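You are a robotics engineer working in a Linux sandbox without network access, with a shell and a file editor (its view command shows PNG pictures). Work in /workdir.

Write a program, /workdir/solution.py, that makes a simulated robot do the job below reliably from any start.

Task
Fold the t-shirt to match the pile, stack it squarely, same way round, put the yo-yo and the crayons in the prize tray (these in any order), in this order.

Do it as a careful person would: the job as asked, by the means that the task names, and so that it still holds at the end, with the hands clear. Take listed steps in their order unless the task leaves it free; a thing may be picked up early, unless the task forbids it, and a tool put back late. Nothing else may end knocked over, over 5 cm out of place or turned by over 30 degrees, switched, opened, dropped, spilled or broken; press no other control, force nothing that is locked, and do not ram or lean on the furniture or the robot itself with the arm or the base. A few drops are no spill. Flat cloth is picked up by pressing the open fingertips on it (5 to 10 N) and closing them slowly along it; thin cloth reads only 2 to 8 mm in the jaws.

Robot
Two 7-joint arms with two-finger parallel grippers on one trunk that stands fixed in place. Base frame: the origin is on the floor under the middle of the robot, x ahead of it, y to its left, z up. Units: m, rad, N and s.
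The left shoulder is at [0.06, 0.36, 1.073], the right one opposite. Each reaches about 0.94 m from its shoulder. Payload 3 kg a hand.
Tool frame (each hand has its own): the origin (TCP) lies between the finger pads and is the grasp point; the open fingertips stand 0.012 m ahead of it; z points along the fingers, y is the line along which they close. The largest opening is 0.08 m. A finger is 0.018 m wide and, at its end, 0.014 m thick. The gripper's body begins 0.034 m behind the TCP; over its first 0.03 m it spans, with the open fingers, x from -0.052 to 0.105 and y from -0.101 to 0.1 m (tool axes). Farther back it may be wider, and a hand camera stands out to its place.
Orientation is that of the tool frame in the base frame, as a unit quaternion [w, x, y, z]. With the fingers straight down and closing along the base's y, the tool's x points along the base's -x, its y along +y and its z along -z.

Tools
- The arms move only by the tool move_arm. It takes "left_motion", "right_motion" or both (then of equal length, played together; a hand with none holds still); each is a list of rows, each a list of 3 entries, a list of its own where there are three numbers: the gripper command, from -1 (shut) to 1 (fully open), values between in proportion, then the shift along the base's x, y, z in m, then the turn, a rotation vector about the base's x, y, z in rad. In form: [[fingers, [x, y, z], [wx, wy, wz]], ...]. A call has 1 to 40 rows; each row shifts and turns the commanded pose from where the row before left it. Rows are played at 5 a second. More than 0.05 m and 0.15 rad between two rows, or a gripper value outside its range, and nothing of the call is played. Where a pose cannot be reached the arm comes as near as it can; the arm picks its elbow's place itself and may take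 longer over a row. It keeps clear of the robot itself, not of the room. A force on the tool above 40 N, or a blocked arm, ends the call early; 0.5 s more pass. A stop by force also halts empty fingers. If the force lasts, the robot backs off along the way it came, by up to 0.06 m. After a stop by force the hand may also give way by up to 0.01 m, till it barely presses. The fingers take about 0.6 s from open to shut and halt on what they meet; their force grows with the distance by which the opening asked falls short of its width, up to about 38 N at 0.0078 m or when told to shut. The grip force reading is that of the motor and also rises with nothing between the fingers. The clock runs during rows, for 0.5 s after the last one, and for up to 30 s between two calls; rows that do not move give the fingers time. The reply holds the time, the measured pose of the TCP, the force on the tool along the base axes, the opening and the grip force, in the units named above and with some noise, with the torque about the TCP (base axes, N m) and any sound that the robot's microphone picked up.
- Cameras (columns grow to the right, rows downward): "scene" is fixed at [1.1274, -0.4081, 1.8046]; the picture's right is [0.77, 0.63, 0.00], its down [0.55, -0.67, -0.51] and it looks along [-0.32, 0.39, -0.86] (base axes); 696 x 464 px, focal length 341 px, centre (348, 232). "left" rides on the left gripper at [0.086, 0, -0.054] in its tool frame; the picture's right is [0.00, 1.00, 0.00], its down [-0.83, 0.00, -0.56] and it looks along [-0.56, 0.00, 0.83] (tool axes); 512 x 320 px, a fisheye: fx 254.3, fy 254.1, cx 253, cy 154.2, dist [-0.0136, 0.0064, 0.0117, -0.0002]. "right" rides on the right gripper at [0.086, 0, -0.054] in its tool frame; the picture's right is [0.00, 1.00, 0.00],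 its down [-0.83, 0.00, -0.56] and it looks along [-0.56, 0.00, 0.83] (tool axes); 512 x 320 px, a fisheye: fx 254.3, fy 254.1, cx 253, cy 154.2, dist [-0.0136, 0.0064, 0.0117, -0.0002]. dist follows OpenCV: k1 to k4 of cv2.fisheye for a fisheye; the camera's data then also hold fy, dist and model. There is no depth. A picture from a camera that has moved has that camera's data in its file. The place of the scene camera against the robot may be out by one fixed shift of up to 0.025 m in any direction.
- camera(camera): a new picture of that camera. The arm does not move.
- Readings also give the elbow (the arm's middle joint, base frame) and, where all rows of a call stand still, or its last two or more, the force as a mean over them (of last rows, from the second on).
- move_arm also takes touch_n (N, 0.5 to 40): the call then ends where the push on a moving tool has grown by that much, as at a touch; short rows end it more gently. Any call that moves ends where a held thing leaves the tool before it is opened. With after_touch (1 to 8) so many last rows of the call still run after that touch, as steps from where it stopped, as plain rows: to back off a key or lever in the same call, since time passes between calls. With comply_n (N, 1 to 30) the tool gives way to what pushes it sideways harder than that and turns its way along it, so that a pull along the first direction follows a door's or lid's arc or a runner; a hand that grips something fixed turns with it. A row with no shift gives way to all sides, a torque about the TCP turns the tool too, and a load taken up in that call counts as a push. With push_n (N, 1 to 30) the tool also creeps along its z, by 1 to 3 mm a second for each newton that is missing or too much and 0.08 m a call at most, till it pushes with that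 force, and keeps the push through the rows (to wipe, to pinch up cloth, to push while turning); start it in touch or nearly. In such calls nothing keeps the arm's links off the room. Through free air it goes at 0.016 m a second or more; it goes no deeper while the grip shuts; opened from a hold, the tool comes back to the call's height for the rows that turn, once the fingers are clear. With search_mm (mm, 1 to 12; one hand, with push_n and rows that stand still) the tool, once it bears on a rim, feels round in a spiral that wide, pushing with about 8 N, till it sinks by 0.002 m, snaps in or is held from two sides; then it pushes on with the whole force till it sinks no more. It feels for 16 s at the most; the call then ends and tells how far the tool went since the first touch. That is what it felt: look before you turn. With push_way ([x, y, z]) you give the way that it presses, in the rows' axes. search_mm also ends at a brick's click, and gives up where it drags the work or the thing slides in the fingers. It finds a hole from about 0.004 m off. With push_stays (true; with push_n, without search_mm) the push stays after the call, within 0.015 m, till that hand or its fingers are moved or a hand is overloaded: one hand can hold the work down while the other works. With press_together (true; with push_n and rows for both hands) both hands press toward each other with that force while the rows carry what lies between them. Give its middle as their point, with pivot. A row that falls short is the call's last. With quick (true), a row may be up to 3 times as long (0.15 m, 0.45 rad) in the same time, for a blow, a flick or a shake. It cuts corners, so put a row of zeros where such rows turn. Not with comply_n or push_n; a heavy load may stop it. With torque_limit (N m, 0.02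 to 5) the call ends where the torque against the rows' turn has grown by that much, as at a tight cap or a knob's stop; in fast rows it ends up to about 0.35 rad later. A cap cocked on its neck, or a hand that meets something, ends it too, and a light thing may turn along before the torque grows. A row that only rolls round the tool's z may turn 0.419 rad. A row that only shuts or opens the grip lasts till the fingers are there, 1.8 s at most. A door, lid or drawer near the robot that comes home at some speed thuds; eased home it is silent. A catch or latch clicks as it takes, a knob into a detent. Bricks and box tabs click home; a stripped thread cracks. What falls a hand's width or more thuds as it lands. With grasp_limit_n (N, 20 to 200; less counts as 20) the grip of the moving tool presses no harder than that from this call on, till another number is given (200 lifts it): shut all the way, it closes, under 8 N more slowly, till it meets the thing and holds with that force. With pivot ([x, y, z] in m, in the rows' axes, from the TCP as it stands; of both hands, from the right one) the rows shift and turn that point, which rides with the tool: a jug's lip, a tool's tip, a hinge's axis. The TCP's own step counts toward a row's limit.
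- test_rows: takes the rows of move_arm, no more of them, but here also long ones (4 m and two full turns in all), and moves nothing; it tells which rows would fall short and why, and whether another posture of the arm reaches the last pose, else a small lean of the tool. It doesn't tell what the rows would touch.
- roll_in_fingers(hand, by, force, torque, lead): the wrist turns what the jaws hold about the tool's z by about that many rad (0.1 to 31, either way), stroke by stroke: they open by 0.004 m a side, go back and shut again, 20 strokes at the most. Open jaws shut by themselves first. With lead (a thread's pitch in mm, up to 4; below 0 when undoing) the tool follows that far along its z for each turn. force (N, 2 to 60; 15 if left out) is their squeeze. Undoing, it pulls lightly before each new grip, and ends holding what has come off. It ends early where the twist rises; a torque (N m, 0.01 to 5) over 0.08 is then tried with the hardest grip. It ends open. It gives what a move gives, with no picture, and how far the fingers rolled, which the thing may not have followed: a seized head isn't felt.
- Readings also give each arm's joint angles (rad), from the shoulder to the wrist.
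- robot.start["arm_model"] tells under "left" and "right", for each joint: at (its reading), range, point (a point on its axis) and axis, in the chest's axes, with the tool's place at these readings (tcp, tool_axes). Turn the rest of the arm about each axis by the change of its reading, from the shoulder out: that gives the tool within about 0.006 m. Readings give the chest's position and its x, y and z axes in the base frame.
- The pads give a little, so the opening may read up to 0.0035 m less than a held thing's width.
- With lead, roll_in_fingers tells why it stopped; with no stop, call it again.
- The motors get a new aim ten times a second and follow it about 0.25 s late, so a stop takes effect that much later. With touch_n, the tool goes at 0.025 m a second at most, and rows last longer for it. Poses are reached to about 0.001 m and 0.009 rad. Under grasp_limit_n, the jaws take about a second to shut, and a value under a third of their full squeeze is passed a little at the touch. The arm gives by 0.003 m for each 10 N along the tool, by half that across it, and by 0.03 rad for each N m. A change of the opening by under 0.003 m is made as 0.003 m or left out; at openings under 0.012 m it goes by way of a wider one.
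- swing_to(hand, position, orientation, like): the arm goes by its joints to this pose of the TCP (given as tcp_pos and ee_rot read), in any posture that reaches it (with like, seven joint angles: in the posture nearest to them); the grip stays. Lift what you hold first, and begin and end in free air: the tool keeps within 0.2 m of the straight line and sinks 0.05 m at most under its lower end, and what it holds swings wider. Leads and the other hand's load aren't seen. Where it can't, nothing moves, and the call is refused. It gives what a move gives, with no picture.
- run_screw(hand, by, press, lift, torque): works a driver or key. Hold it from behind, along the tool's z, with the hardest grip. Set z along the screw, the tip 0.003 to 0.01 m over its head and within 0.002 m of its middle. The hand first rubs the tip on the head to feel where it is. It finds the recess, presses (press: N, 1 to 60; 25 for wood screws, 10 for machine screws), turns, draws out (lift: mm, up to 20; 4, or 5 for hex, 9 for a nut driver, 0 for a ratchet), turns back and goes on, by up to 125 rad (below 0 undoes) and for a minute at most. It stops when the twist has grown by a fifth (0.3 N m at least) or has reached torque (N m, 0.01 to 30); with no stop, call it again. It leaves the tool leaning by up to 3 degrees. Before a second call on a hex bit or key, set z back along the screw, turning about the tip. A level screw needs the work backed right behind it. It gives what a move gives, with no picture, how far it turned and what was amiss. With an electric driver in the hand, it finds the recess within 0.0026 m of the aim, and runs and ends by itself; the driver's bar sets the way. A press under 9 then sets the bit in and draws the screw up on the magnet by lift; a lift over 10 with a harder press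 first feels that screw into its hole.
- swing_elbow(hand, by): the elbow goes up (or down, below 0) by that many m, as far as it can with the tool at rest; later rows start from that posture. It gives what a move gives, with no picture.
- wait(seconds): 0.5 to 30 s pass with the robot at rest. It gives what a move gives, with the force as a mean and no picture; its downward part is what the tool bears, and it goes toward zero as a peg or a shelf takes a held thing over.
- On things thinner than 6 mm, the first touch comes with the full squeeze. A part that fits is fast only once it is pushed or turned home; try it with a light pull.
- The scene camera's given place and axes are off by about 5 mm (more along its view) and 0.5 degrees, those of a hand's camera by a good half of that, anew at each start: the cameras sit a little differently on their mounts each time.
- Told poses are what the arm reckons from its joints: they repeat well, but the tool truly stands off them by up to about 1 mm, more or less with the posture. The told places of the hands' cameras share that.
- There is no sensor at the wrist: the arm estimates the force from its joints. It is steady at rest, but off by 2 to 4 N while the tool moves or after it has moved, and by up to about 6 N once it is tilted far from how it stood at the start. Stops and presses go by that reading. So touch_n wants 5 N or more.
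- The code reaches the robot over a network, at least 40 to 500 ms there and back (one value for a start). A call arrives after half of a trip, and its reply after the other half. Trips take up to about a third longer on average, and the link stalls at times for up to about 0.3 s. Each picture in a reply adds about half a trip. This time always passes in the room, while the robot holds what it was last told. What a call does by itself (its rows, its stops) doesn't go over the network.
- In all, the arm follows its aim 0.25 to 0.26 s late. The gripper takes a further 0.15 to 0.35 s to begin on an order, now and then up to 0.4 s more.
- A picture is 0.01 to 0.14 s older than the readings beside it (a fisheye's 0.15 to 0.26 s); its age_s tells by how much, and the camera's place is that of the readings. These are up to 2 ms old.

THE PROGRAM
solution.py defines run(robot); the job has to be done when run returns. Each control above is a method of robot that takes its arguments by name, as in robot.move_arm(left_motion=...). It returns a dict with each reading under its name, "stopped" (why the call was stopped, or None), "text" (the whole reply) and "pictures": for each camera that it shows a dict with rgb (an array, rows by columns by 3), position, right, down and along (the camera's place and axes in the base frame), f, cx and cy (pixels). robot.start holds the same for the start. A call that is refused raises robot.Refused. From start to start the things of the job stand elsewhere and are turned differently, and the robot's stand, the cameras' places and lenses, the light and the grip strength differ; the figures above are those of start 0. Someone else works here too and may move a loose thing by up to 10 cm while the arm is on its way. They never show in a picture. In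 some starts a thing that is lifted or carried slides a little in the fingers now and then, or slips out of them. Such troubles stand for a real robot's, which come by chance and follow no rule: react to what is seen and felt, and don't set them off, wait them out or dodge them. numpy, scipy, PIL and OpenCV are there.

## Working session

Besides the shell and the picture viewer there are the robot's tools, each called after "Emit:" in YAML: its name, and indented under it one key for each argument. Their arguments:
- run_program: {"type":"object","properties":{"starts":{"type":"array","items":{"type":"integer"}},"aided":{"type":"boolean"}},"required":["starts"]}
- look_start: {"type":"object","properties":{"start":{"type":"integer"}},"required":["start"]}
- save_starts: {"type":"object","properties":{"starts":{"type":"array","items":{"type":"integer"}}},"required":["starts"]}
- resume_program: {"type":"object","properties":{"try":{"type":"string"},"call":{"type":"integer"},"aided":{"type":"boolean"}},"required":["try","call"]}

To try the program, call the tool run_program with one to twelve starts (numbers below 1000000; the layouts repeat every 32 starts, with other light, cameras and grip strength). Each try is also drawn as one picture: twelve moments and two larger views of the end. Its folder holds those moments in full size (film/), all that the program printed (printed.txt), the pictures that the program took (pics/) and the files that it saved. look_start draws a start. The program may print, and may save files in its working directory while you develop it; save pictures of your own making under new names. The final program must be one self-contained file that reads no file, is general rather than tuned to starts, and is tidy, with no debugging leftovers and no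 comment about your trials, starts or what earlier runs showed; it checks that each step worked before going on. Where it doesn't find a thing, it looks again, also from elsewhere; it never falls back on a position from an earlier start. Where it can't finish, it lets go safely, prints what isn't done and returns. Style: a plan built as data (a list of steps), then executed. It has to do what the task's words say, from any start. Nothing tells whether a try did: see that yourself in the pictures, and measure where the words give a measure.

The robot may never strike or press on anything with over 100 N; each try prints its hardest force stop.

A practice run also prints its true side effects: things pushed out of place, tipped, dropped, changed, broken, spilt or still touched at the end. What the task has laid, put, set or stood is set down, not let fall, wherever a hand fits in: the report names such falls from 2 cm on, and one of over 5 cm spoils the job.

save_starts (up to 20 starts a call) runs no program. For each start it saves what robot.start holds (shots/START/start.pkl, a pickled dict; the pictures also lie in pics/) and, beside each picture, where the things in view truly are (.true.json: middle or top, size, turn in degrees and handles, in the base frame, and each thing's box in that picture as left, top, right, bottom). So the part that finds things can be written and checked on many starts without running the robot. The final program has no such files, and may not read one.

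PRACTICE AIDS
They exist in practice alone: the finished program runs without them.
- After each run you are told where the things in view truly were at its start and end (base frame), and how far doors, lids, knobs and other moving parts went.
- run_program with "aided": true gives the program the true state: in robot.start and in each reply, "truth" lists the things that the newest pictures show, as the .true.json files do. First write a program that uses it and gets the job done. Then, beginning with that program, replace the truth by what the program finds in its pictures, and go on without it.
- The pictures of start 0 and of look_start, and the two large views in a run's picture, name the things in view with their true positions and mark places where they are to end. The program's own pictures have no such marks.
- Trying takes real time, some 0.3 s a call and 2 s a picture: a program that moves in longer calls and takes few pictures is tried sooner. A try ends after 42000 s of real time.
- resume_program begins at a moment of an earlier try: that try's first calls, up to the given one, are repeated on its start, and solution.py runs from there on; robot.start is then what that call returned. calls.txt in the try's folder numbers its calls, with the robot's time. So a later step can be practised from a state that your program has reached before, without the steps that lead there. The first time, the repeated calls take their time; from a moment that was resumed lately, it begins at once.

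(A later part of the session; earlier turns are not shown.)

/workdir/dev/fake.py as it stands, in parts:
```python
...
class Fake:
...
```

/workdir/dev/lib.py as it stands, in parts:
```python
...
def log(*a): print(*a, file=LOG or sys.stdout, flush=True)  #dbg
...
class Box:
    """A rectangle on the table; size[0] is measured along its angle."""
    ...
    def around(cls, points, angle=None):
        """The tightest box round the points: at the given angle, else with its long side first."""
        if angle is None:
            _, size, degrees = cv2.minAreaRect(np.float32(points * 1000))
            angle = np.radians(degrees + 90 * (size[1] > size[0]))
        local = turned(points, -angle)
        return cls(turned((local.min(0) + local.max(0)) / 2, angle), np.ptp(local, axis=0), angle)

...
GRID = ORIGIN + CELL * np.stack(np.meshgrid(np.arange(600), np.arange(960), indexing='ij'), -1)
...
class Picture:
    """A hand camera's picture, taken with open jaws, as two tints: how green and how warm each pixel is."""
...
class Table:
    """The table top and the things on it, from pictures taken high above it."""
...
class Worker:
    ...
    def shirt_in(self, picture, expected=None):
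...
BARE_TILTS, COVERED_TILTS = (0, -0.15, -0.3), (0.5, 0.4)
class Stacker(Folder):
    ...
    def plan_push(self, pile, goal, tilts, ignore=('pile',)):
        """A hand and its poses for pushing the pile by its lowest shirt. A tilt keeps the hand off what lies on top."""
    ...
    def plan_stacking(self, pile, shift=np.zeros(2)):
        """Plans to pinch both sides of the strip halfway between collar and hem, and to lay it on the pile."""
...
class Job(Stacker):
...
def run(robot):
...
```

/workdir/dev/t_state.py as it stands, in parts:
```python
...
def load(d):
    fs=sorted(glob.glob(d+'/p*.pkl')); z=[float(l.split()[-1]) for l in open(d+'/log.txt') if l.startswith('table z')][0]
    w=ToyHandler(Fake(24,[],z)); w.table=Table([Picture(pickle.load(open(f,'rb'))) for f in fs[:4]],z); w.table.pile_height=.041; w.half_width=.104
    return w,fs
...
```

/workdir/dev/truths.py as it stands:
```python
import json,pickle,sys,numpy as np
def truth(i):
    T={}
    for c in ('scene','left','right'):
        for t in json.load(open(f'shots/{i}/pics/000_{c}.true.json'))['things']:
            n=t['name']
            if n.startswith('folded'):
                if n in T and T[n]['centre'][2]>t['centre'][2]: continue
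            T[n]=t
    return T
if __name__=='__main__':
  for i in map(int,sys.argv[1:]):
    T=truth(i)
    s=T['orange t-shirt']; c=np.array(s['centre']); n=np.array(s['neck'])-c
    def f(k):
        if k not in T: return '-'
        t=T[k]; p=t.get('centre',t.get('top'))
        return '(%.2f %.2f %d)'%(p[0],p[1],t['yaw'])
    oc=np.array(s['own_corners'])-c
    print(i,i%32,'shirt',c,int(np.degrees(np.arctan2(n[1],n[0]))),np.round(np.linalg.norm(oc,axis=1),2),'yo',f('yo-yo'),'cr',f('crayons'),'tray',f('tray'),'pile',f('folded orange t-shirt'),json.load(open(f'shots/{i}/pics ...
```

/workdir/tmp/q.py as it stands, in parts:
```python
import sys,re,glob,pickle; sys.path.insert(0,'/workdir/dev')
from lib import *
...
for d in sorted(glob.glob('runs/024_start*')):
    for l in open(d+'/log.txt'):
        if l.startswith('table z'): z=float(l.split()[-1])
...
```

View /workdir/tmp/m.png

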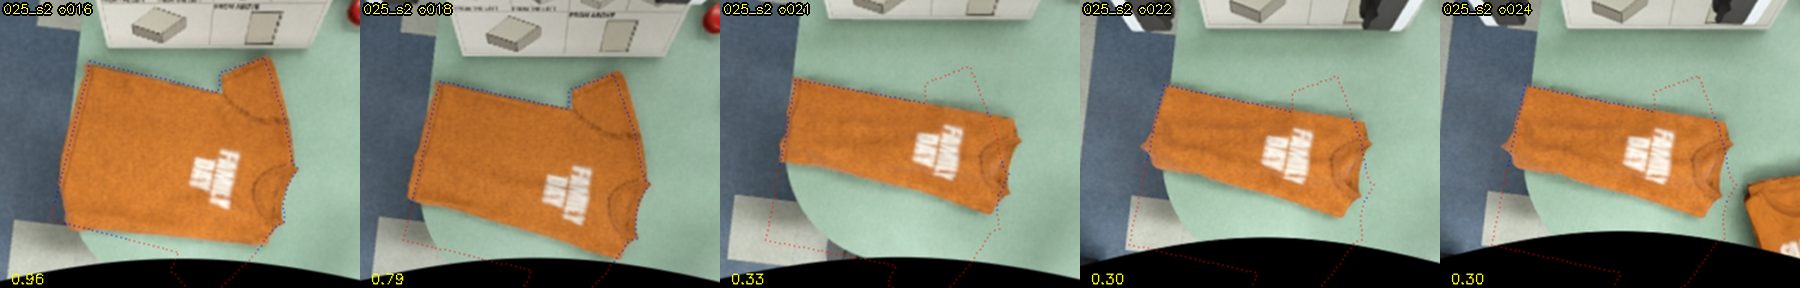

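```bash
cd /workdir && cat > dev/state.py <<'E'
"""rebuilds the planner's state at the first log line that starts with `mark`"""
import pickle,glob,re,os,sys
sys.path.insert(0,'/workdir/dev')
import lib
from lib import *
from fake import Fake
def state(run,mark):
    d='/workdir/runs/'+run; t=open(d+'/log.txt').read(); t=t[:t.index('\n'+mark)]
    os.chdir('/workdir'); job=Job(Fake(int(run.split('start')[1])%32 if not os.path.exists('shots/'+run.split('start')[1]) else int(run.split('start')[1]))); os.chdir('/workdir/tmp')
    ev=lambda s:eval(s,{'Box':Box,'array':np.array,'np':np}); P=lambda n:Picture(pickle.load(open(f'{d}/{n}.pkl','rb')))
    names=re.findall(r'p\d\d\d_\w+',t[:t.index('STEP feel')])
    z=float(re.search(r'table z (\S+)',t)[1]); job.table=Table([P(n) for n in names],z if os.environ.get('Z') is None else float(re.search(r'survey (\S+)',t)[1])); job.table.z=z; job.table.pile_height=.041
    for n,b in re.findall(r'found (\S+) (Box.*)',t): job.table.things[n]=ev(b)
    for n,b in re.findall(r'^carry (\S+) \w+ \[.*\] \[(.*)\]',t,re.M): job.table.things[n].centre=np.array(b.split()[:2],float)
    piles=[ev(b) for b in re.findall(r'^pile (Box.*)',t,re.M)]; job.home=piles[0]; job.table.things['pile']=piles[-1]; job.half_width=job.home.size[1]/2-.003
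    job.berth=ev(re.search(r'^berth (.*)',t,re.M)[1])
    if m:=re.search(r'(p\d\d\d_\w+)[^\n]*\n   strip (Box.*\)\)) widths',t):
        job.shirt=job.shirt_in(P(m[1])); job.strip=ev(m[2])
    job.P=P; job.last=re.findall(r'p\d\d\d_\w+',t)[-1]
    return job
E
cd dev; Z=1 DBG=1 python3 - <<'E' | head -24 | sed 's/np.float64//g' | cut -c1-150
from state import *
j=state('025_start21','STEP slide the pile to')
print(Box.around(GRID[j.table.fixtures]), GRID[j.table.fixtures].min(0), j.table.things['crayons'], j.table.things['yo-yo'])
j.plan_stacking(j.berth)
E
python3 - <<'E' | sed 's/np.float64//g' | cut -c1-150
from state import *
j=state('025_start16','STEP slide the pile back')
o=lib.overstretch
def ov(h,p,l,*a):
    r=o(h,p,l,*a); print(h,l[0],r); return r
lib.overstretch=ov
print(j.plan_push(j.table.things['pile'],j.home,COVERED_TILTS))
E
```

```text
Box(centre=array([ 0.608, -0.009]), size=array([0.988, 0.824]), angle=(1.1652729260249504)) [ 0.198 -0.422] Box(centre=array([0.36, 0.46]), size=array
      left -0.01 0 3.67 0.0 [(-0.0), (-0.0)] 20.85729894524828
      left -3.15 0 1.84 0.0 [(-0.0), (-0.0)] 0.1844663471899998
      left -0.01 0.4 3.67 0.0 [(-0.0), (-0.0)] 21.16940198525039
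      left -3.15 0.4 1.84 0.0 [(-0.0), (0.026952779348047073)] 0.42446634718999987
      left -0.01 -0.4 3.67 0.0 [(-0.0), (0.003871682590316561)] 21.09729894524828
      left -3.15 -0.4 1.84 0.0 [(-0.0), (-0.0)] 0.49656938719210963
      left -0.01 -0.7 3.67 0.0 [(-0.0), (0.022432687955052155)] 21.277298945248283
      left -3.15 -0.7 1.84 0.0 [(-0.0), (0.0017926526120818354)] 0.7506995270442912
      left -0.38 0 3.3 0.0 [(-0.0), (-0.0)] 13.790298945248276
      left -3.52 0 2.21 0.0 [(-0.0), (-0.0)] 0.5914663471899998
      left -0.38 0.4 3.3 0.0 [(-0.0), (0.0012489078209581006)] 14.168726536148512
      left -3.52 0.4 2.21 0.0 [(-0.0), (0.02647984946934645)] 0.8314663471899998
      left -0.38 -0.4 3.3 0.0 [(-0.0), (0.021825167840789583)] 14.030298945248274
      left -3.52 -0.4 2.21 0.0 [(-0.0), (0.0010943080402816552)] 0.9698939380902366
      left -0.38 -0.7 3.3 0.0 [(-0.0), (0.04038617320552518)] 14.185298945248276
      left -3.52 -0.7 2.21 0.0 [(-0.0), (0.013769482284251233)] 1.294597840536785
      left 0.36 0 4.04 0.0 [(-0.0), (-0.0)] 28.66429894524828
      left -2.78 0 1.47 0.0 [(-0.0), (-0.0)] 0.5174663471899998
      left 0.36 0.4 4.04 0.0 [(-0.0), (-0.0)] 28.939518436577437
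      left -2.78 0.4 1.47 0.0 [(-0.0), (0.03493728345170766)] 0.7574663471899998
      left 0.36 -0.4 4.04 0.0 [(-0.0), (0.007887173003028658)] 28.90429894524828
      left -2.78 -0.4 1.47 0.0 [(-0.0), (-0.0)] 0.7926858385191597
      left 0.36 -0.7 4.04 0.0 [(-0.0), (0.026448178367764252)] 29.084298945248282
right [ 0.116 -0.486] [0.017 0.    0.    0.002 0.    0.    0.    0.    0.   ]
left [ 0.116 -0.486] [0.    0.    0.    0.    0.07  0.159 0.249 0.225 0.214]
right [ 0.093 -0.389] [0.023 0.    0.004 0.004 0.    0.    0.    0.    0.   ]
left [ 0.093 -0.389] [0.    0.    0.    0.    0.082 0.172 0.262 0.238 0.228]
right [ 0.116 -0.486] [0.017 0.    0.    0.002 0.    0.    0.    0.    0.   ]
left [ 0.116 -0.486] [0.    0.    0.    0.    0.07  0.159 0.249 0.225 0.214]
right [ 0.093 -0.389] [0.023 0.    0.004 0.004 0.    0.    0.    0.    0.   ]
left [ 0.093 -0.389] [0.    0.    0.    0.    0.082 0.172 0.262 0.238 0.228]
NoneTraceback (most recent call last):
  File "<stdin>", line 4, in <module>
  File "/workdir/dev/lib.py", line 1211, in plan_stacking
    paths = self.plan_paths([{hand: Grip(way(self.strip.angle), route) for hand, route in zip(SIDE, routes)}], 1.4)
  File "/workdir/dev/lib.py", line 778, in plan_paths
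    for picks in product(*([p for p in self.postures(hand, grip) if p[0] < most_cost] for hand, grip in grips.items())):
                 ~~~~~~~^^^^^^^^^^^^^^^^^^^^^^^^^^^^^^^^^^^^^^^^^^^^^^^^^^^^^^^^^^^^^^^^^^^^^^^^^^^^^^^^^^^^^^^^^^^^^^^
  File "/workdir/dev/lib.py", line 778, in <genexpr>
    for picks in product(*([p for p in self.postures(hand, grip) if p[0] < most_cost] for hand, grip in grips.items())):
                                       ~~~~~~~~~~~~~^^^^^^^^^^^^
  File "/workdir/dev/lib.py", line 768, in postures
    DBG and log('     ', hand, round(yaw, 2), tilt, round(twist, 2), overstretch(hand, path[:, :3], path[:, 4:]).max(), [self.table.clash(pose, PINCH_GAP) for pose in path[[0, -1]]], cost)  #dbg
            ~~~^^^^^^^^^^^^^^^^^^^^^^^^^^^^^^^^^^^^^^^^^^^^^^^^^^^^^^^^^^^^^^^^^^^^^^^^^^^^^^^^^^^^^^^^^^^^^^^^^^^^^^^^^^^^^^^^^^^^^^^^^^^^^^^^^^^^^^^^^^^^^^^^^^^^^^^^^^^^^^^^^^^^^^^^^^^^^
  File "/workdir/dev/lib.py", line 18, in log
    def log(*a): print(*a, file=LOG or sys.stdout, flush=True)  #dbg
                 ~~~~~^^^^^^^^^^^^^^^^^^^^^^^^^^^^^^^^^^^^^^^^
BrokenPipeError: [Errno 32] Broken pipe
Exception ignored on flushing sys.stdout:
BrokenPipeError: [Errno 32] Broken pipe
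```

```bash
cd /workdir; wc -l src/*; ls dev runs | tail -80
```

```text
  107 src/a_head.py
  212 src/b_vision.py
  196 src/c_arms.py
  106 src/d_table.py
  235 src/e_work.py
  227 src/f_fold.py
  228 src/g_stack.py
  208 src/h_toys.py
   66 src/i_plan.py
 1585 total
016_start20
016_start22
016_start24
016_start25
016_start30
016_start32
016_start49
016_start50
016_start56
016_start9
017_start88
018_start17
018_start19
018_start20
018_start22
018_start24
018_start25
018_start30
018_start32
018_start49
018_start50
018_start56
018_start9
019_start49
019_start50
019_start56
020_start22
020_start49
020_start50
021_start22
021_start49
021_start50
022_start17
022_start19
022_start20
022_start22
022_start24
022_start25
022_start30
022_start32
022_start49
022_start50
022_start56
022_start9
023_start17
023_start19
023_start20
023_start22
023_start24
023_start25
023_start30
023_start32
023_start49
023_start50
023_start56
023_start9
024_start17
024_start19
024_start20
024_start22
024_start24
024_start25
024_start30
024_start32
024_start49
024_start50
024_start56
024_start9
025_start0
025_start107
025_start16
025_start2
025_start21
025_start31
025_start33
025_start4
025_start40
025_start46
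025_start59
025_start6
```

```bash
cd /workdir; cat src/a_head.py src/b_vision.py src/c_arms.py
```

```text
"""Fold a t-shirt like those on its pile, stack it there, then put the two toys in the prize tray."""
from collections import Counter
from contextlib import suppress
from dataclasses import dataclass
from functools import partial
from itertools import islice, product
import re
from typing import Callable
import os, pickle, sys, time  #dbg

import cv2
import numpy as np
from scipy import ndimage
from scipy.spatial import cKDTree
from scipy.spatial.transform import Rotation
LOG = open('log.txt', 'w') if os.path.basename(os.path.dirname(os.getcwd())) == 'runs' else None  #dbg
DBG = os.environ.get('DBG')  #dbg
def log(*a): print(*a, file=LOG or sys.stdout, flush=True)  #dbg
np.set_printoptions(precision=3, suppress=True, linewidth=200)  #dbg


class Trouble(Exception):
    """A step did not go as it should."""


# ---------------------------------------------------------------- plane geometry

def unit(v):
    return np.asarray(v, float) / (np.linalg.norm(v, axis=-1, keepdims=True) + 1e-12)


def length(v):
    return np.linalg.norm(v, axis=-1)


def bearing(v):
    return np.arctan2(v[..., 1], v[..., 0])


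def way(angle):
    return np.stack([np.cos(angle), np.sin(angle)], -1)


def wrap(angle, period=2 * np.pi):
    return (angle + period / 2) % period - period / 2


def turned(points, angle):
    return np.asarray(points) @ way(np.array([angle, angle + np.pi / 2]))


def at_height(xy, z):
    xy = np.asarray(xy, float)[..., :2]
    return np.concatenate([xy, np.full_like(xy[..., :1], z)], -1)


def along_edges(corners, step):
    """Evenly spaced points round a polygon."""
    pairs = zip(corners, np.roll(corners, -1, 0))
    return np.vstack([np.linspace(p, q, max(1, round(length(q - p) / step)), endpoint=False) for p, q in pairs])


def covering(corners, step=0.05):
    """Points round a polygon and across its inside."""
    rim = along_edges(corners, step)
    return np.vstack([rim, (rim[::2] + rim.mean(0)) / 2, rim.mean(0)])


def edge_directions(outline, reach=2):
    return unit(np.roll(outline, -reach, 0) - np.roll(outline, reach, 0))


@dataclass
class Box:
    """A rectangle on the table; size[0] is measured along its angle."""
    centre: np.ndarray
    size: np.ndarray
    angle: float

    @classmethod
    def around(cls, points, angle=None):
        """The tightest box round the points: at the given angle, else with its long side first."""
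        if angle is None:
            _, size, degrees = cv2.minAreaRect(np.float32(points * 1000))
            angle = np.radians(degrees + 90 * (size[1] > size[0]))
        local = turned(points, -angle)
        return cls(turned((local.min(0) + local.max(0)) / 2, angle), np.ptp(local, axis=0), angle)

    def facing(self, direction):
        """The same box, with its angle that of the side nearest to the direction."""
        quarters = round(float(wrap(direction - self.angle)) / (np.pi / 2))
        return Box(self.centre, np.roll(self.size, quarters), wrap(self.angle + quarters * np.pi / 2))

    def local(self, points):
        return turned(points - self.centre, -self.angle)

    def place(self, points):
        return self.centre + turned(points, self.angle)

    def corners(self, inset=0.0):
        return self.place(np.array([[1, 1], [-1, 1], [-1, -1], [1, -1]]) * (self.size / 2 - inset))

    def outside(self, points):
        """How far each point lies beyond the box's edges (below 0 inside)."""
        return (np.abs(self.local(points)) - self.size / 2).max(-1)


# ---------------------------------------------------------------- maps of the table, seen from above

CELL = 0.0025
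ORIGIN = np.array([-0.2, -1.2])
GRID = ORIGIN + CELL * np.stack(np.meshgrid(np.arange(600), np.arange(960), indexing='ij'), -1)


def sample(field, points):
    cells = np.clip(np.rint((np.asarray(points)[..., :2] - ORIGIN) / CELL), 0, np.array(field.shape) - 1).astype(int)
    return field[cells[..., 0], cells[..., 1]]


def depth(mask):
    """The distance to the mask's edge: above 0 inside, below 0 outside."""
    inner, outer = (cv2.distanceTransform(np.uint8(m), cv2.DIST_L2, 5) for m in (mask, ~mask))
    return CELL * np.clip(inner - outer, -1000, 1000)


def opened(mask, radius):
    return depth(depth(mask) > radius) >= -radius


def blobs(mask, least_area):
    """The mask's connected parts, largest first."""
    labels, _ = ndimage.label(mask)
    areas = np.bincount(labels.ravel())[1:] * CELL ** 2
    return [labels == i + 1 for i in np.argsort(-areas) if areas[i] >= least_area]


def hull(mask):
    corners = cv2.convexHull(cv2.findNonZero(np.uint8(mask)))
    return cv2.fillConvexPoly(np.zeros(mask.shape, np.uint8), corners, 1) > 0


def outline_of(mask):
    """Points 5 mm apart round a blob, counter-clockwise."""
    contours, _ = cv2.findContours(np.uint8(mask), cv2.RETR_EXTERNAL, cv2.CHAIN_APPROX_NONE)
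    points = ORIGIN + CELL * max(contours, key=len)[:, 0, ::-1]
    points = ndimage.gaussian_filter1d(points, 1.0, axis=0, mode='wrap')
    run = np.r_[0, np.cumsum(length(np.diff(points, axis=0)))]
    return np.stack([np.interp(np.arange(0, run[-1], 0.005), run, column) for column in points.T], -1)


class Picture:
    """A hand camera's picture, taken with open jaws, as two tints: how green and how warm each pixel is."""

    def __init__(self, shot):
        self.rgb = shot['rgb']  #dbg
        self.camera = {key: np.asarray(value, float) for key, value in shot.items()
                       if key in ('position', 'right', 'down', 'along', 'f', 'fy', 'cx', 'cy', 'dist')}
        self.position = self.camera['position']
        red, green, blue = cv2.split(np.log(cv2.GaussianBlur(np.float32(shot['rgb']), (0, 0), 0.8) + 4))
        tints = np.dstack([green - (red + blue) / 2, red - blue])
        rows, columns = np.indices(red.shape)
        across, down = np.abs(columns - shot['cx']) / shot['f'], (rows - shot['cy']) / shot['f']
        white_of_fingers = np.median(tints[(np.abs(across - 0.49) < 0.04) & (np.abs(down - 0.45) < 0.03)], 0)
        gripper = (down > 0.48) | ((down > 0.15) & (across > 0.28) & (across < 0.45 + down))
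        vignette = np.hypot(across, down) > 1.0
        balanced = tints - np.clip(white_of_fingers, [-0.02, -0.15], [0.03, 0.15])
        self.tints = np.float32(np.dstack([balanced, ~gripper & ~vignette]))

    def pixels(self, points):
        c = self.camera
        x, y, z = ((points - self.position) @ c[axis] for axis in ('right', 'down', 'along'))
        off_axis = np.hypot(x, y) + 1e-9
        angle = np.minimum(np.arctan2(off_axis, z), 1.5)
        scale = angle * np.polyval(np.r_[c['dist'][::-1], 1], angle ** 2) / off_axis
        return np.float32(c['cx'] + c['f'] * scale * x), np.float32(c['cy'] + c['fy'] * scale * y)

    def from_above(self, z, grid=GRID):
        """What the picture shows at each place of the grid, taking all of it to lie at height z."""
        green, warm, clear = cv2.split(cv2.remap(self.tints, *self.pixels(at_height(grid, z)), cv2.INTER_LINEAR))
        kinds = {'table': (green > 0.06) & (np.abs(warm) < 0.35),
                 'cloth': (warm > 0.65) & (green > -0.17),
                 'yo-yo': (warm > 0.6) & (green < -0.28),
                 'crayons': (warm < -0.4) & (green > -0.17),
                 'tray': (warm < 0.1) & (green < -0.17),
                 'seen': True}
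        return {kind: mask & (clear > 0.99) for kind, mask in kinds.items()}


def height_where_views_agree(pictures, kind, heights, grid):
    """The height of a flat thing: that at which two pictures put it in the same place."""
    def mismatch(z):
        a, b = (picture.from_above(z, grid) for picture in pictures)
        both = a['seen'] & b['seen']
        return (((a[kind] ^ b[kind]) & both).sum() + 1) / (((a[kind] | b[kind]) & both).sum() + 1)
    return min(heights, key=mismatch)


def lettering(blob, view):
    """The places of the white print inside a blob of cloth."""
    return GRID[(depth(blob) > 0.008) & view['seen'] & ~view['cloth'] & ~view['table'] & ~view['yo-yo']]


# ---------------------------------------------------------------- the shirt's pattern
# Its axes: x runs from the hem toward the collar, with the neck at 0; y is the distance from the middle line.

HALF_PATTERN = np.array([[-0.468, 0.170], [-0.193, 0.172], [-0.202, 0.212], [-0.118, 0.264],
                         [-0.044, 0.148], [-0.009, 0.066], [0.005, 0.058], [-0.008, 0.015]])
HEM, ARMPIT, CUFF, SLEEVE, SHOULDER_END, NECK_SIDE = HALF_PATTERN[:6]
PRINT_MIDDLE, PRINT_AREA = np.array([-0.16, 0.0]), 0.008
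WAIST = (HEM[0] + NECK_SIDE[0]) / 2
PATTERN = along_edges(np.vstack([HALF_PATTERN * [1, -1], HALF_PATTERN[::-1]]), 0.005)
PATTERN_EDGES = edge_directions(PATTERN)
EDGE_WEIGHT = 0.015


@dataclass
class Corner:
    """A corner of an outline. Its sharpness runs from 0 (none) over 0.7 (square) to 1."""
    index: int
    place: np.ndarray
    pointing: np.ndarray
    sharpness: float

    @property
    def grip(self):
        return self.place - self.pointing * np.interp(self.sharpness, (0.75, 0.95), (0.02, 0.035))


def corners_of(outline, trusted):
    pointing = (unit(outline - np.roll(outline, 7, 0)) + unit(outline - np.roll(outline, -7, 0))) / 2
    sharpness = (pointing * turned(edge_directions(outline, 7), -np.pi / 2)).sum(1)
    peaks = (sharpness == ndimage.maximum_filter1d(sharpness, 9, mode='wrap')) & (sharpness > 0.1) & trusted
    return [Corner(i, outline[i], unit(pointing[i]), sharpness[i]) for i in np.flatnonzero(peaks)]


class Shirt:
    """The shirt as it lies: its outline, and the flat pattern laid over it where the two agree best."""

    def __init__(self, blob, view, hidden, expected=None):
        self.blob, self.middle = blob, GRID[blob].mean(0)
        self.outline = outline_of(blob)
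        self.true_edge = sample(depth(hidden), self.outline) < -0.008
        self.points, self.edges = self.outline[self.true_edge], edge_directions(self.outline)[self.true_edge]
        self.tree = cKDTree(np.hstack([self.points, EDGE_WEIGHT * self.edges]))
        self.corners, self.letters = corners_of(self.outline, self.true_edge), lettering(blob, view)
        self.face_up = len(self.letters) * CELL ** 2 > 0.1 * PRINT_AREA
        fits = [self.refined(*guess) for guess in ([expected] if expected else self.guesses())]
        self.adopt(*max(fits, key=lambda fit: self.merit(*fit)))
        self.recognised = self.merit(self.neck, self.angle) > (0.25 if expected else 0.55)

    def adopt(self, neck, angle):
        self.neck, self.angle, self.gaps = neck, angle, self.matches(neck, angle)[0]

    def guesses(self):
        """Each pair of parallel bits of outline and pattern votes for a place of the neck."""
        found = []
        for angle in np.radians(np.arange(0, 360, 5)):
            seen, own = np.nonzero(self.edges @ turned(PATTERN_EDGES, angle).T > 0.98)
            necks = self.points[seen] - turned(PATTERN, angle)[own] - self.middle
            votes = ndimage.gaussian_filter(np.histogram2d(*necks.T, 100, [[-0.5, 0.5]] * 2)[0], 1.0)
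            best = np.array(np.unravel_index(votes.argmax(), votes.shape))
            found.append((votes.max(), self.middle + best * 0.01 - 0.495, angle))
        return [guess[1:] for guess in sorted(found, key=lambda guess: -guess[0])[:24]]

    def matches(self, neck, angle):
        return self.tree.query(np.hstack([neck + turned(PATTERN, angle), EDGE_WEIGHT * turned(PATTERN_EDGES, angle)]))

    def refined(self, neck, angle):
        for tolerance in (0.025, 0.02, 0.015, 0.015, 0.012, 0.012):
            gaps, nearest = self.matches(neck, angle)
            arms, normals = turned(PATTERN, angle), turned(PATTERN_EDGES, angle + np.pi / 2)
            weights = np.exp(-(gaps / tolerance) ** 2 / 2)
            errors = ((self.points[nearest] - neck - arms) * normals).sum(1)
            slopes = np.c_[normals, (turned(arms, np.pi / 2) * normals).sum(1)]
            step = np.linalg.solve(slopes.T * weights @ slopes + np.diag([1, 1, 0.05]), slopes.T @ (weights * errors))
            neck, angle = neck + step[:2], angle + step[2]
        return neck, wrap(angle)

    def merit(self, neck, angle):
        """The length of outline that agrees, less what speaks against this fit."""
        agreed = np.exp(-(self.matches(neck, angle)[0] / 0.009) ** 2 / 2).sum()
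        polygon = np.float32(PATTERN[::3])
        astray = sum(cv2.pointPolygonTest(polygon, p.tolist(), True) < -0.025 for p in turned(self.points - neck, -angle))
        misprint = length(neck + turned(PRINT_MIDDLE, angle) - self.letters.mean(0)) if self.face_up else 0
        return 0.005 * (agreed - 0.5 * astray) - 3 * max(0, misprint - 0.04)

    def place(self, points):
        return self.neck + turned(points, self.angle)

    def inside(self, place, margin=0.012):
        """The nearest place that lies at least that far within the cloth."""
        places = GRID[depth(self.blob) >= margin]
        return place if length(places - place).min() < CELL else places[length(places - place).argmin()]

    def flatness(self, point, reach=0.06):
        """The share of the pattern's edge round that point which the outline shows."""
        return np.mean(self.gaps[length(PATTERN - point) < reach] < 0.02)

    def print_shows(self):
        """Whether the chest is up, with no sleeve lying on it."""
        aside = turned(self.letters - self.neck, -self.angle)[:, 1]
        return min((aside > 0).sum(), (aside < 0).sum()) * CELL ** 2 > 0.3 * PRINT_AREA

    def corner_at(self, point, within):
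        """The outline's corner that best stands for that corner of the pattern, if there is one."""
        near = [c for c in self.corners if c.sharpness > 0.4 and length(c.place - self.place(point)) < within]
        return min(near, key=lambda c: length(c.place - self.place(point)) - 0.05 * c.sharpness, default=None)

    def spot(self, point):
        """Where a point of the pattern lies, going by the outline next to it."""
        near, neck = length(PATTERN - point) < 0.07, self.neck
        for _ in range(4):
            gaps, nearest = self.matches(neck, self.angle)
            normals, weights = turned(PATTERN_EDGES, self.angle + np.pi / 2), near * np.exp(-(gaps / 0.025) ** 2)
            errors = ((self.points[nearest] - neck - turned(PATTERN, self.angle)) * normals).sum(1)
            neck = neck + np.linalg.solve(normals.T * weights @ normals + 3 * np.eye(2), normals.T @ (weights * errors))
        return neck + turned(point, self.angle)


# ---------------------------------------------------------------- the arms
# A pose is [x, y, z, yaw, lean x, lean y]. At yaw 0 the jaws close along y and the camera is on the robot's side;
# the lean is how far, and which way, the fingers point away from straight down.

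SIDE = {'left': 1, 'right': -1}
OTHER = {'left': 'right', 'right': 'left'}
SHOULDER = {hand: np.array([0.06, 0.36 * side, 1.073]) for hand, side in SIDE.items()}
WRIST_BACK, WRIST_ASIDE = 0.207, 0.088
EASY_STRETCH, UTMOST_STRETCH, SAFE_STRETCH = (0.26, 0.695), (0.26, 0.714), (0.24, 0.715)
UPRIGHT_REACH, LEANING_REACH, RAISED_REACH = (0.31, 0.78), (0.22, 0.85), (0.2, 0.89)
NEAR_HAND_REACH, FAR_HAND_REACH, STACKING_REACH = (0.33, 0.85), (0.25, 0.77), (0.23, 0.85)
YAW_MIDDLE, YAW_PLAY = -0.785, 2.65
FINGERTIP, WIDE_OPEN = 0.012, 0.08
CAMERA_PLACE, CAMERA_SIGHT = np.array([0.086, 0, -0.054]), unit([-0.36, 0, 0.93])
HAND_BALLS = np.array([[0, 0.065, -0.065], [0, -0.065, -0.065], [0.07, 0, -0.065], [0, 0, -0.14], [0, 0, -0.25]])
BALL_RADII = np.array([0.07, 0.07, 0.07, 0.09, 0.17])
ROW_TIME, OUT_OF_REACH = 0.2, 'out of reach'
LOOKOUT = {hand: np.array([0.52, 0.36 * side, 1.33, 0, -0.42, 0]) for hand, side in SIDE.items()}
ASIDE = {hand: np.array([0.42, 0.58 * side, 1.25, 0, -0.2, 0]) for hand, side in SIDE.items()}


def tool_axes(pose):
    turn = Rotation.from_rotvec([pose[5], -pose[4], 0]) * Rotation.from_rotvec([0, 0, pose[3]])
    return turn.as_matrix() * [-1, 1, -1]


def overstretch(hand, position, leans, limits=EASY_STRETCH):
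    """How much too near to the shoulder, or too far from it, the wrist would be."""
    tilt = length(leans)[..., None]
    fingers = np.concatenate([leans * np.sinc(tilt / np.pi), -np.cos(tilt)], -1)
    arm = position - WRIST_BACK * fingers - SHOULDER[hand]
    stretch = np.hypot((arm * fingers).sum(-1), length(np.cross(arm, fingers)) - WRIST_ASIDE)
    return np.maximum(np.maximum(limits[0] - stretch, stretch - limits[1]), 0)


def pose_at(hand, position, yaw, lean=(0, 0), level=False, limits=EASY_STRETCH):
    """A pose with as little added lean as the reach asks for. A level one keeps both fingertips equally high."""
    position = np.asarray(position, float)
    direction = way(yaw) if level else unit((position - SHOULDER[hand])[:2])
    added = np.linspace(-1.2, 1.2, 241)
    leans = lean + added[:, None] * direction
    allowed = (length(leans) <= max(0.8, length(lean))) & ((leans @ direction <= 0.43) | (not level))
    cost = overstretch(hand, position, leans, limits) + 1e-3 * np.abs(added) + ~allowed
    return np.r_[position, yaw, leans[cost.argmin()]]


def reach_to_spare(hand, points, reach=LEANING_REACH):
    radius = length(np.asarray(points)[..., :2] - SHOULDER[hand][:2])
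    return np.minimum(radius - reach[0], reach[1] - radius)


def middle_yaw(hand, position):
    return bearing(position[..., :2] - SHOULDER[hand][:2]) + SIDE[hand] * YAW_MIDDLE


def yaws_for(hand, position, closing):
    """The yaws within the wrist's range at which the jaws close along the given line."""
    middle = middle_yaw(hand, position)
    offsets = wrap(bearing(closing) + np.array([np.pi, -np.pi]) / 2 - middle)
    return middle + offsets[np.abs(offsets) < YAW_PLAY]


def hand_balls(path):
    """The room that a hand and its wrist want at each pose, as the middles of some balls."""
    return np.array([pose[:3] + HAND_BALLS @ tool_axes(pose).T for pose in path])


def crowding(one, other):
    return np.max(BALL_RADII + BALL_RADII[:, None] - length(one[:, None] - other[:, :, None]), initial=0)


def viewing_pose(hand, target, height):
    """The hand's camera looks at the target from that height: from straight above, or as nearly as the arm reaches."""
    for share in np.arange(0, 0.7, 0.02):
        eye = target + at_height(share * (SHOULDER[hand] - target), height)
        lean = np.array([np.arctan2(target[0] - eye[0], height) + np.arcsin(CAMERA_SIGHT[0]), 0])
        position = eye - tool_axes(np.r_[eye, 0, lean]) @ CAMERA_PLACE
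        if not overstretch(hand, position, lean, (0, EASY_STRETCH[1])):
            break
    return pose_at(hand, position, 0, lean)


def shifted(hand, pose, by):
    return pose_at(hand, pose[:3] + by, pose[3], pose[4:])


class Arms:
    def __init__(self, robot):
        self.robot, self.reading = robot, robot.start
        self.gap = {hand: self.width(hand) for hand in SIDE}
        self.gap = {h: 0. if robot.start[h + '_grasp_force'] > 3 else self.gap[h] for h in SIDE}; self.calls = self.shots = 0; self.t0 = time.time(); self.truth = {}  #dbg

    def width(self, hand):
        return self.reading[hand + '_gripper_width']

    def pose(self, hand):
        position = np.array(self.reading[hand + '_tcp_pos'])
        axes = Rotation.from_quat(np.roll(self.reading[hand + '_ee_rot'], -1)).as_matrix()
        lean = axes[:2, 2] / np.sinc(np.arccos(np.clip(-axes[2, 2], -1, 1)) / np.pi)
        yaw = bearing(-Rotation.from_rotvec([-lean[1], lean[0], 0]).apply(axes[:, 0]))
        middle = middle_yaw(hand, position)
        return np.r_[position, middle + wrap(yaw - middle), lean]

    def rows(self, hand, poses):
        axes = [tool_axes(pose) for pose in poses]
        fingers = float(np.clip(2 * self.gap[hand] / WIDE_OPEN - 1, -1, 1))
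        return [[fingers, (poses[i + 1] - poses[i])[:3].tolist(),
                 Rotation.from_matrix(axes[i + 1] @ axes[i].T).as_rotvec().tolist()] for i in range(len(poses) - 1)]

    def play(self, rows, **options):
        """Returns why the rows were cut short, if they were."""
        for first in range(0, max(map(len, rows.values())), 40):
            motions = {hand + '_motion': own[first:first + 40] for hand, own in rows.items()}
            self.reading = self.robot.move_arm(**motions, **options)
            d = self.reading; self.calls += 1; log('%3d %-10s t=%.1f r=%.0f' % (self.calls, [n for n in (sys._getframe(k).f_code.co_name for k in range(2, 7)) if n not in ('play', 'follow', 'move', 'jaws', '<listcomp>')][0][:10], d['clock'], time.time() - self.t0), *['%s %s F%s w%.1f q%s' % (h[0], self.pose(h), d[h + '_contact_force'], d[h + '_gripper_width'] * 1e3, np.round(d[h + '_joint angles'], 1)) for h in rows], (d['stopped'] or '')[:70], [l[:260] for l in d['text'].split('\n') if 'reach' in l or 'sound' in l or 'thud' in l] or '')  #dbg
            if self.reading['stopped'] or OUT_OF_REACH in self.reading['text']:
                return self.reading['stopped'] or OUT_OF_REACH
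        return None

    def move(self, paths, speed=0.22, ease=1, **options):
        """The hands go together through their poses. Ease is the number of rows over which the speed changes."""
        paths = {hand: np.atleast_2d(path) for hand, path in paths.items()}
        count = max(map(len, paths.values()))
        stops = np.stack([np.vstack([self.pose(hand), path] + [path[-1]] * (count - len(path)))
                          for hand, path in paths.items()], 1)
        track = [stops[:1]] * ease
        for start, end in zip(stops, stops[1:]):
            step = end - start
            seconds = max(length(step[:, :3]).max() / speed, length(step[:, 3:] * [1, 1.2, 1.2]).max() / 0.65, ROW_TIME)
            track.append(np.linspace(start, end, int(np.ceil(seconds / ROW_TIME)) + 1)[1:])
        track = np.concatenate(track + [stops[-1:]] * (ease - 1))
        track = np.array([track[i:i + ease].mean(0) for i in range(len(track) - ease + 1)])
        track = np.array([[pose_at(hand, pose[:3], pose[3], pose[4:], limits=SAFE_STRETCH)
                           for hand, pose in zip(paths, poses)] for poses in track])
        for _ in range(3):
            stopped = self.follow(list(paths), track, **options)
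            now = np.array([self.pose(hand) for hand in paths])
            reached = length((track - now)[..., :3]).sum(1).argmin()
            if stopped != OUT_OF_REACH or reached > len(track) - 3:
                break
            track = np.concatenate([[now], track[reached + 2:]])
        if 'touch_n' not in options and length((track[-1] - now)[:, :3]).max() > 0.015:
            raise Trouble(f'a move ended early ({stopped})')
        return stopped

    def follow(self, hands, track, **options):
        steps = np.diff(track, axis=0)
        sizes = np.maximum(length(steps[..., :3]) / 0.049, length(steps[..., 3:] * [1, 1.2, 1.2]) / 0.135).max(1)
        track = np.concatenate([track[:1]] + [np.linspace(*ends, int(size) + 2)[1:] for *ends, size in zip(track, track[1:], sizes)])
        return self.play({hand: self.rows(hand, track[:, i]) for i, hand in enumerate(hands)}, **options)

    def shortfall(self, paths):
        """By how much the arms would miss these poses, going there from where they are. An idle one goes aside."""
        motions, count = {}, max(map(len, paths.values()))
        for hand in SIDE:
            path = paths.get(hand, [ASIDE[hand]] * count)
            approach = np.linspace(self.pose(hand), shifted(hand, path[0], [0, 0, 0.12]), 7)
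            approach[1:] = [pose_at(hand, pose[:3], pose[3], pose[4:]) for pose in approach[1:]]
            motions[hand + '_motion'] = self.rows(hand, [*approach, *path])
        misses = re.findall(r'short by (\S+) m and (\S+) rad', (text := self.robot.test_rows(**motions)['text']))
        self.calls += 1; log('%3d test' % self.calls, [p[0][3:] for p in paths.values()], text[:170].replace('\n', '|'))  #dbg
        return max((float(metres) + 0.1 * float(angle) for metres, angle in misses), default=float('short' in text))

    def jaws(self, hands, gap, **options):
        self.gap.update(dict.fromkeys(hands, gap))
        self.play({hand: self.rows(hand, [self.pose(hand)] * 2) for hand in hands}, **options)

    def touch_down(self, hand, distance, force=6):
        return self.move({hand: self.pose(hand) - [0, 0, distance, 0, 0, 0]}, speed=0.008, touch_n=force)

    def travel(self, goals, safe_z):
        """Through free air: up to the safe height, across, and down."""
        def clear(hand, pose):
            return shifted(hand, pose, [0, 0, max(0, safe_z - pose[2])])
        self.move({hand: [clear(hand, self.pose(hand)), clear(hand, goal), goal] for hand, goal in goals.items()}, ease=2)

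    def untwist(self, hand):
        """Brings the elbow back over the line from shoulder to hand if it has wandered off. The hand has to be in free air."""
        joints, pose = self.reading[hand + '_joint angles'], self.pose(hand)
        swing = -SIDE[hand] * float(bearing(pose[:3] - SHOULDER[hand]))
        if abs(joints[2]) > 0.55:
            like = [swing, 0, 0, joints[3], 0, joints[5], float(np.clip(swing + SIDE[hand] * pose[3], -2.8, 2.8))]
            with suppress(self.robot.Refused):
                self.calls += 1  #dbg
                self.reading = self.robot.swing_to(hand=hand, position=self.reading[hand + '_tcp_pos'],
                                                   orientation=self.reading[hand + '_ee_rot'], like=like)
            log('%3d untwist' % self.calls, hand, self.reading['clock'], np.round(joints, 1), np.round(self.reading[hand + '_joint angles'], 1), self.pose(hand) - pose, self.reading['stopped'])  #dbg

    def picture(self, hand):
        if self.width(hand) < WIDE_OPEN - 0.003:
            self.jaws([hand], WIDE_OPEN)
        reply = self.robot.camera(camera=hand)
        self.calls += 1; self.shots += 1; p = reply['pictures'][hand]; name = 'p%03d_%s' % (self.shots, hand); pickle.dump(dict(p, truth=reply.get('truth')), open(name + '.pkl', 'wb')); cv2.imwrite(name + '.png', p['rgb'][..., ::-1]); log('%3d' % self.calls, name, *[{k: v for k, v in t.items() if k not in ('name', 'box', 'corners')} for t in reply.get('truth') or [] if t['name'] == 'orange t-shirt'])  #dbg
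        return Picture(reply['pictures'][hand])
```

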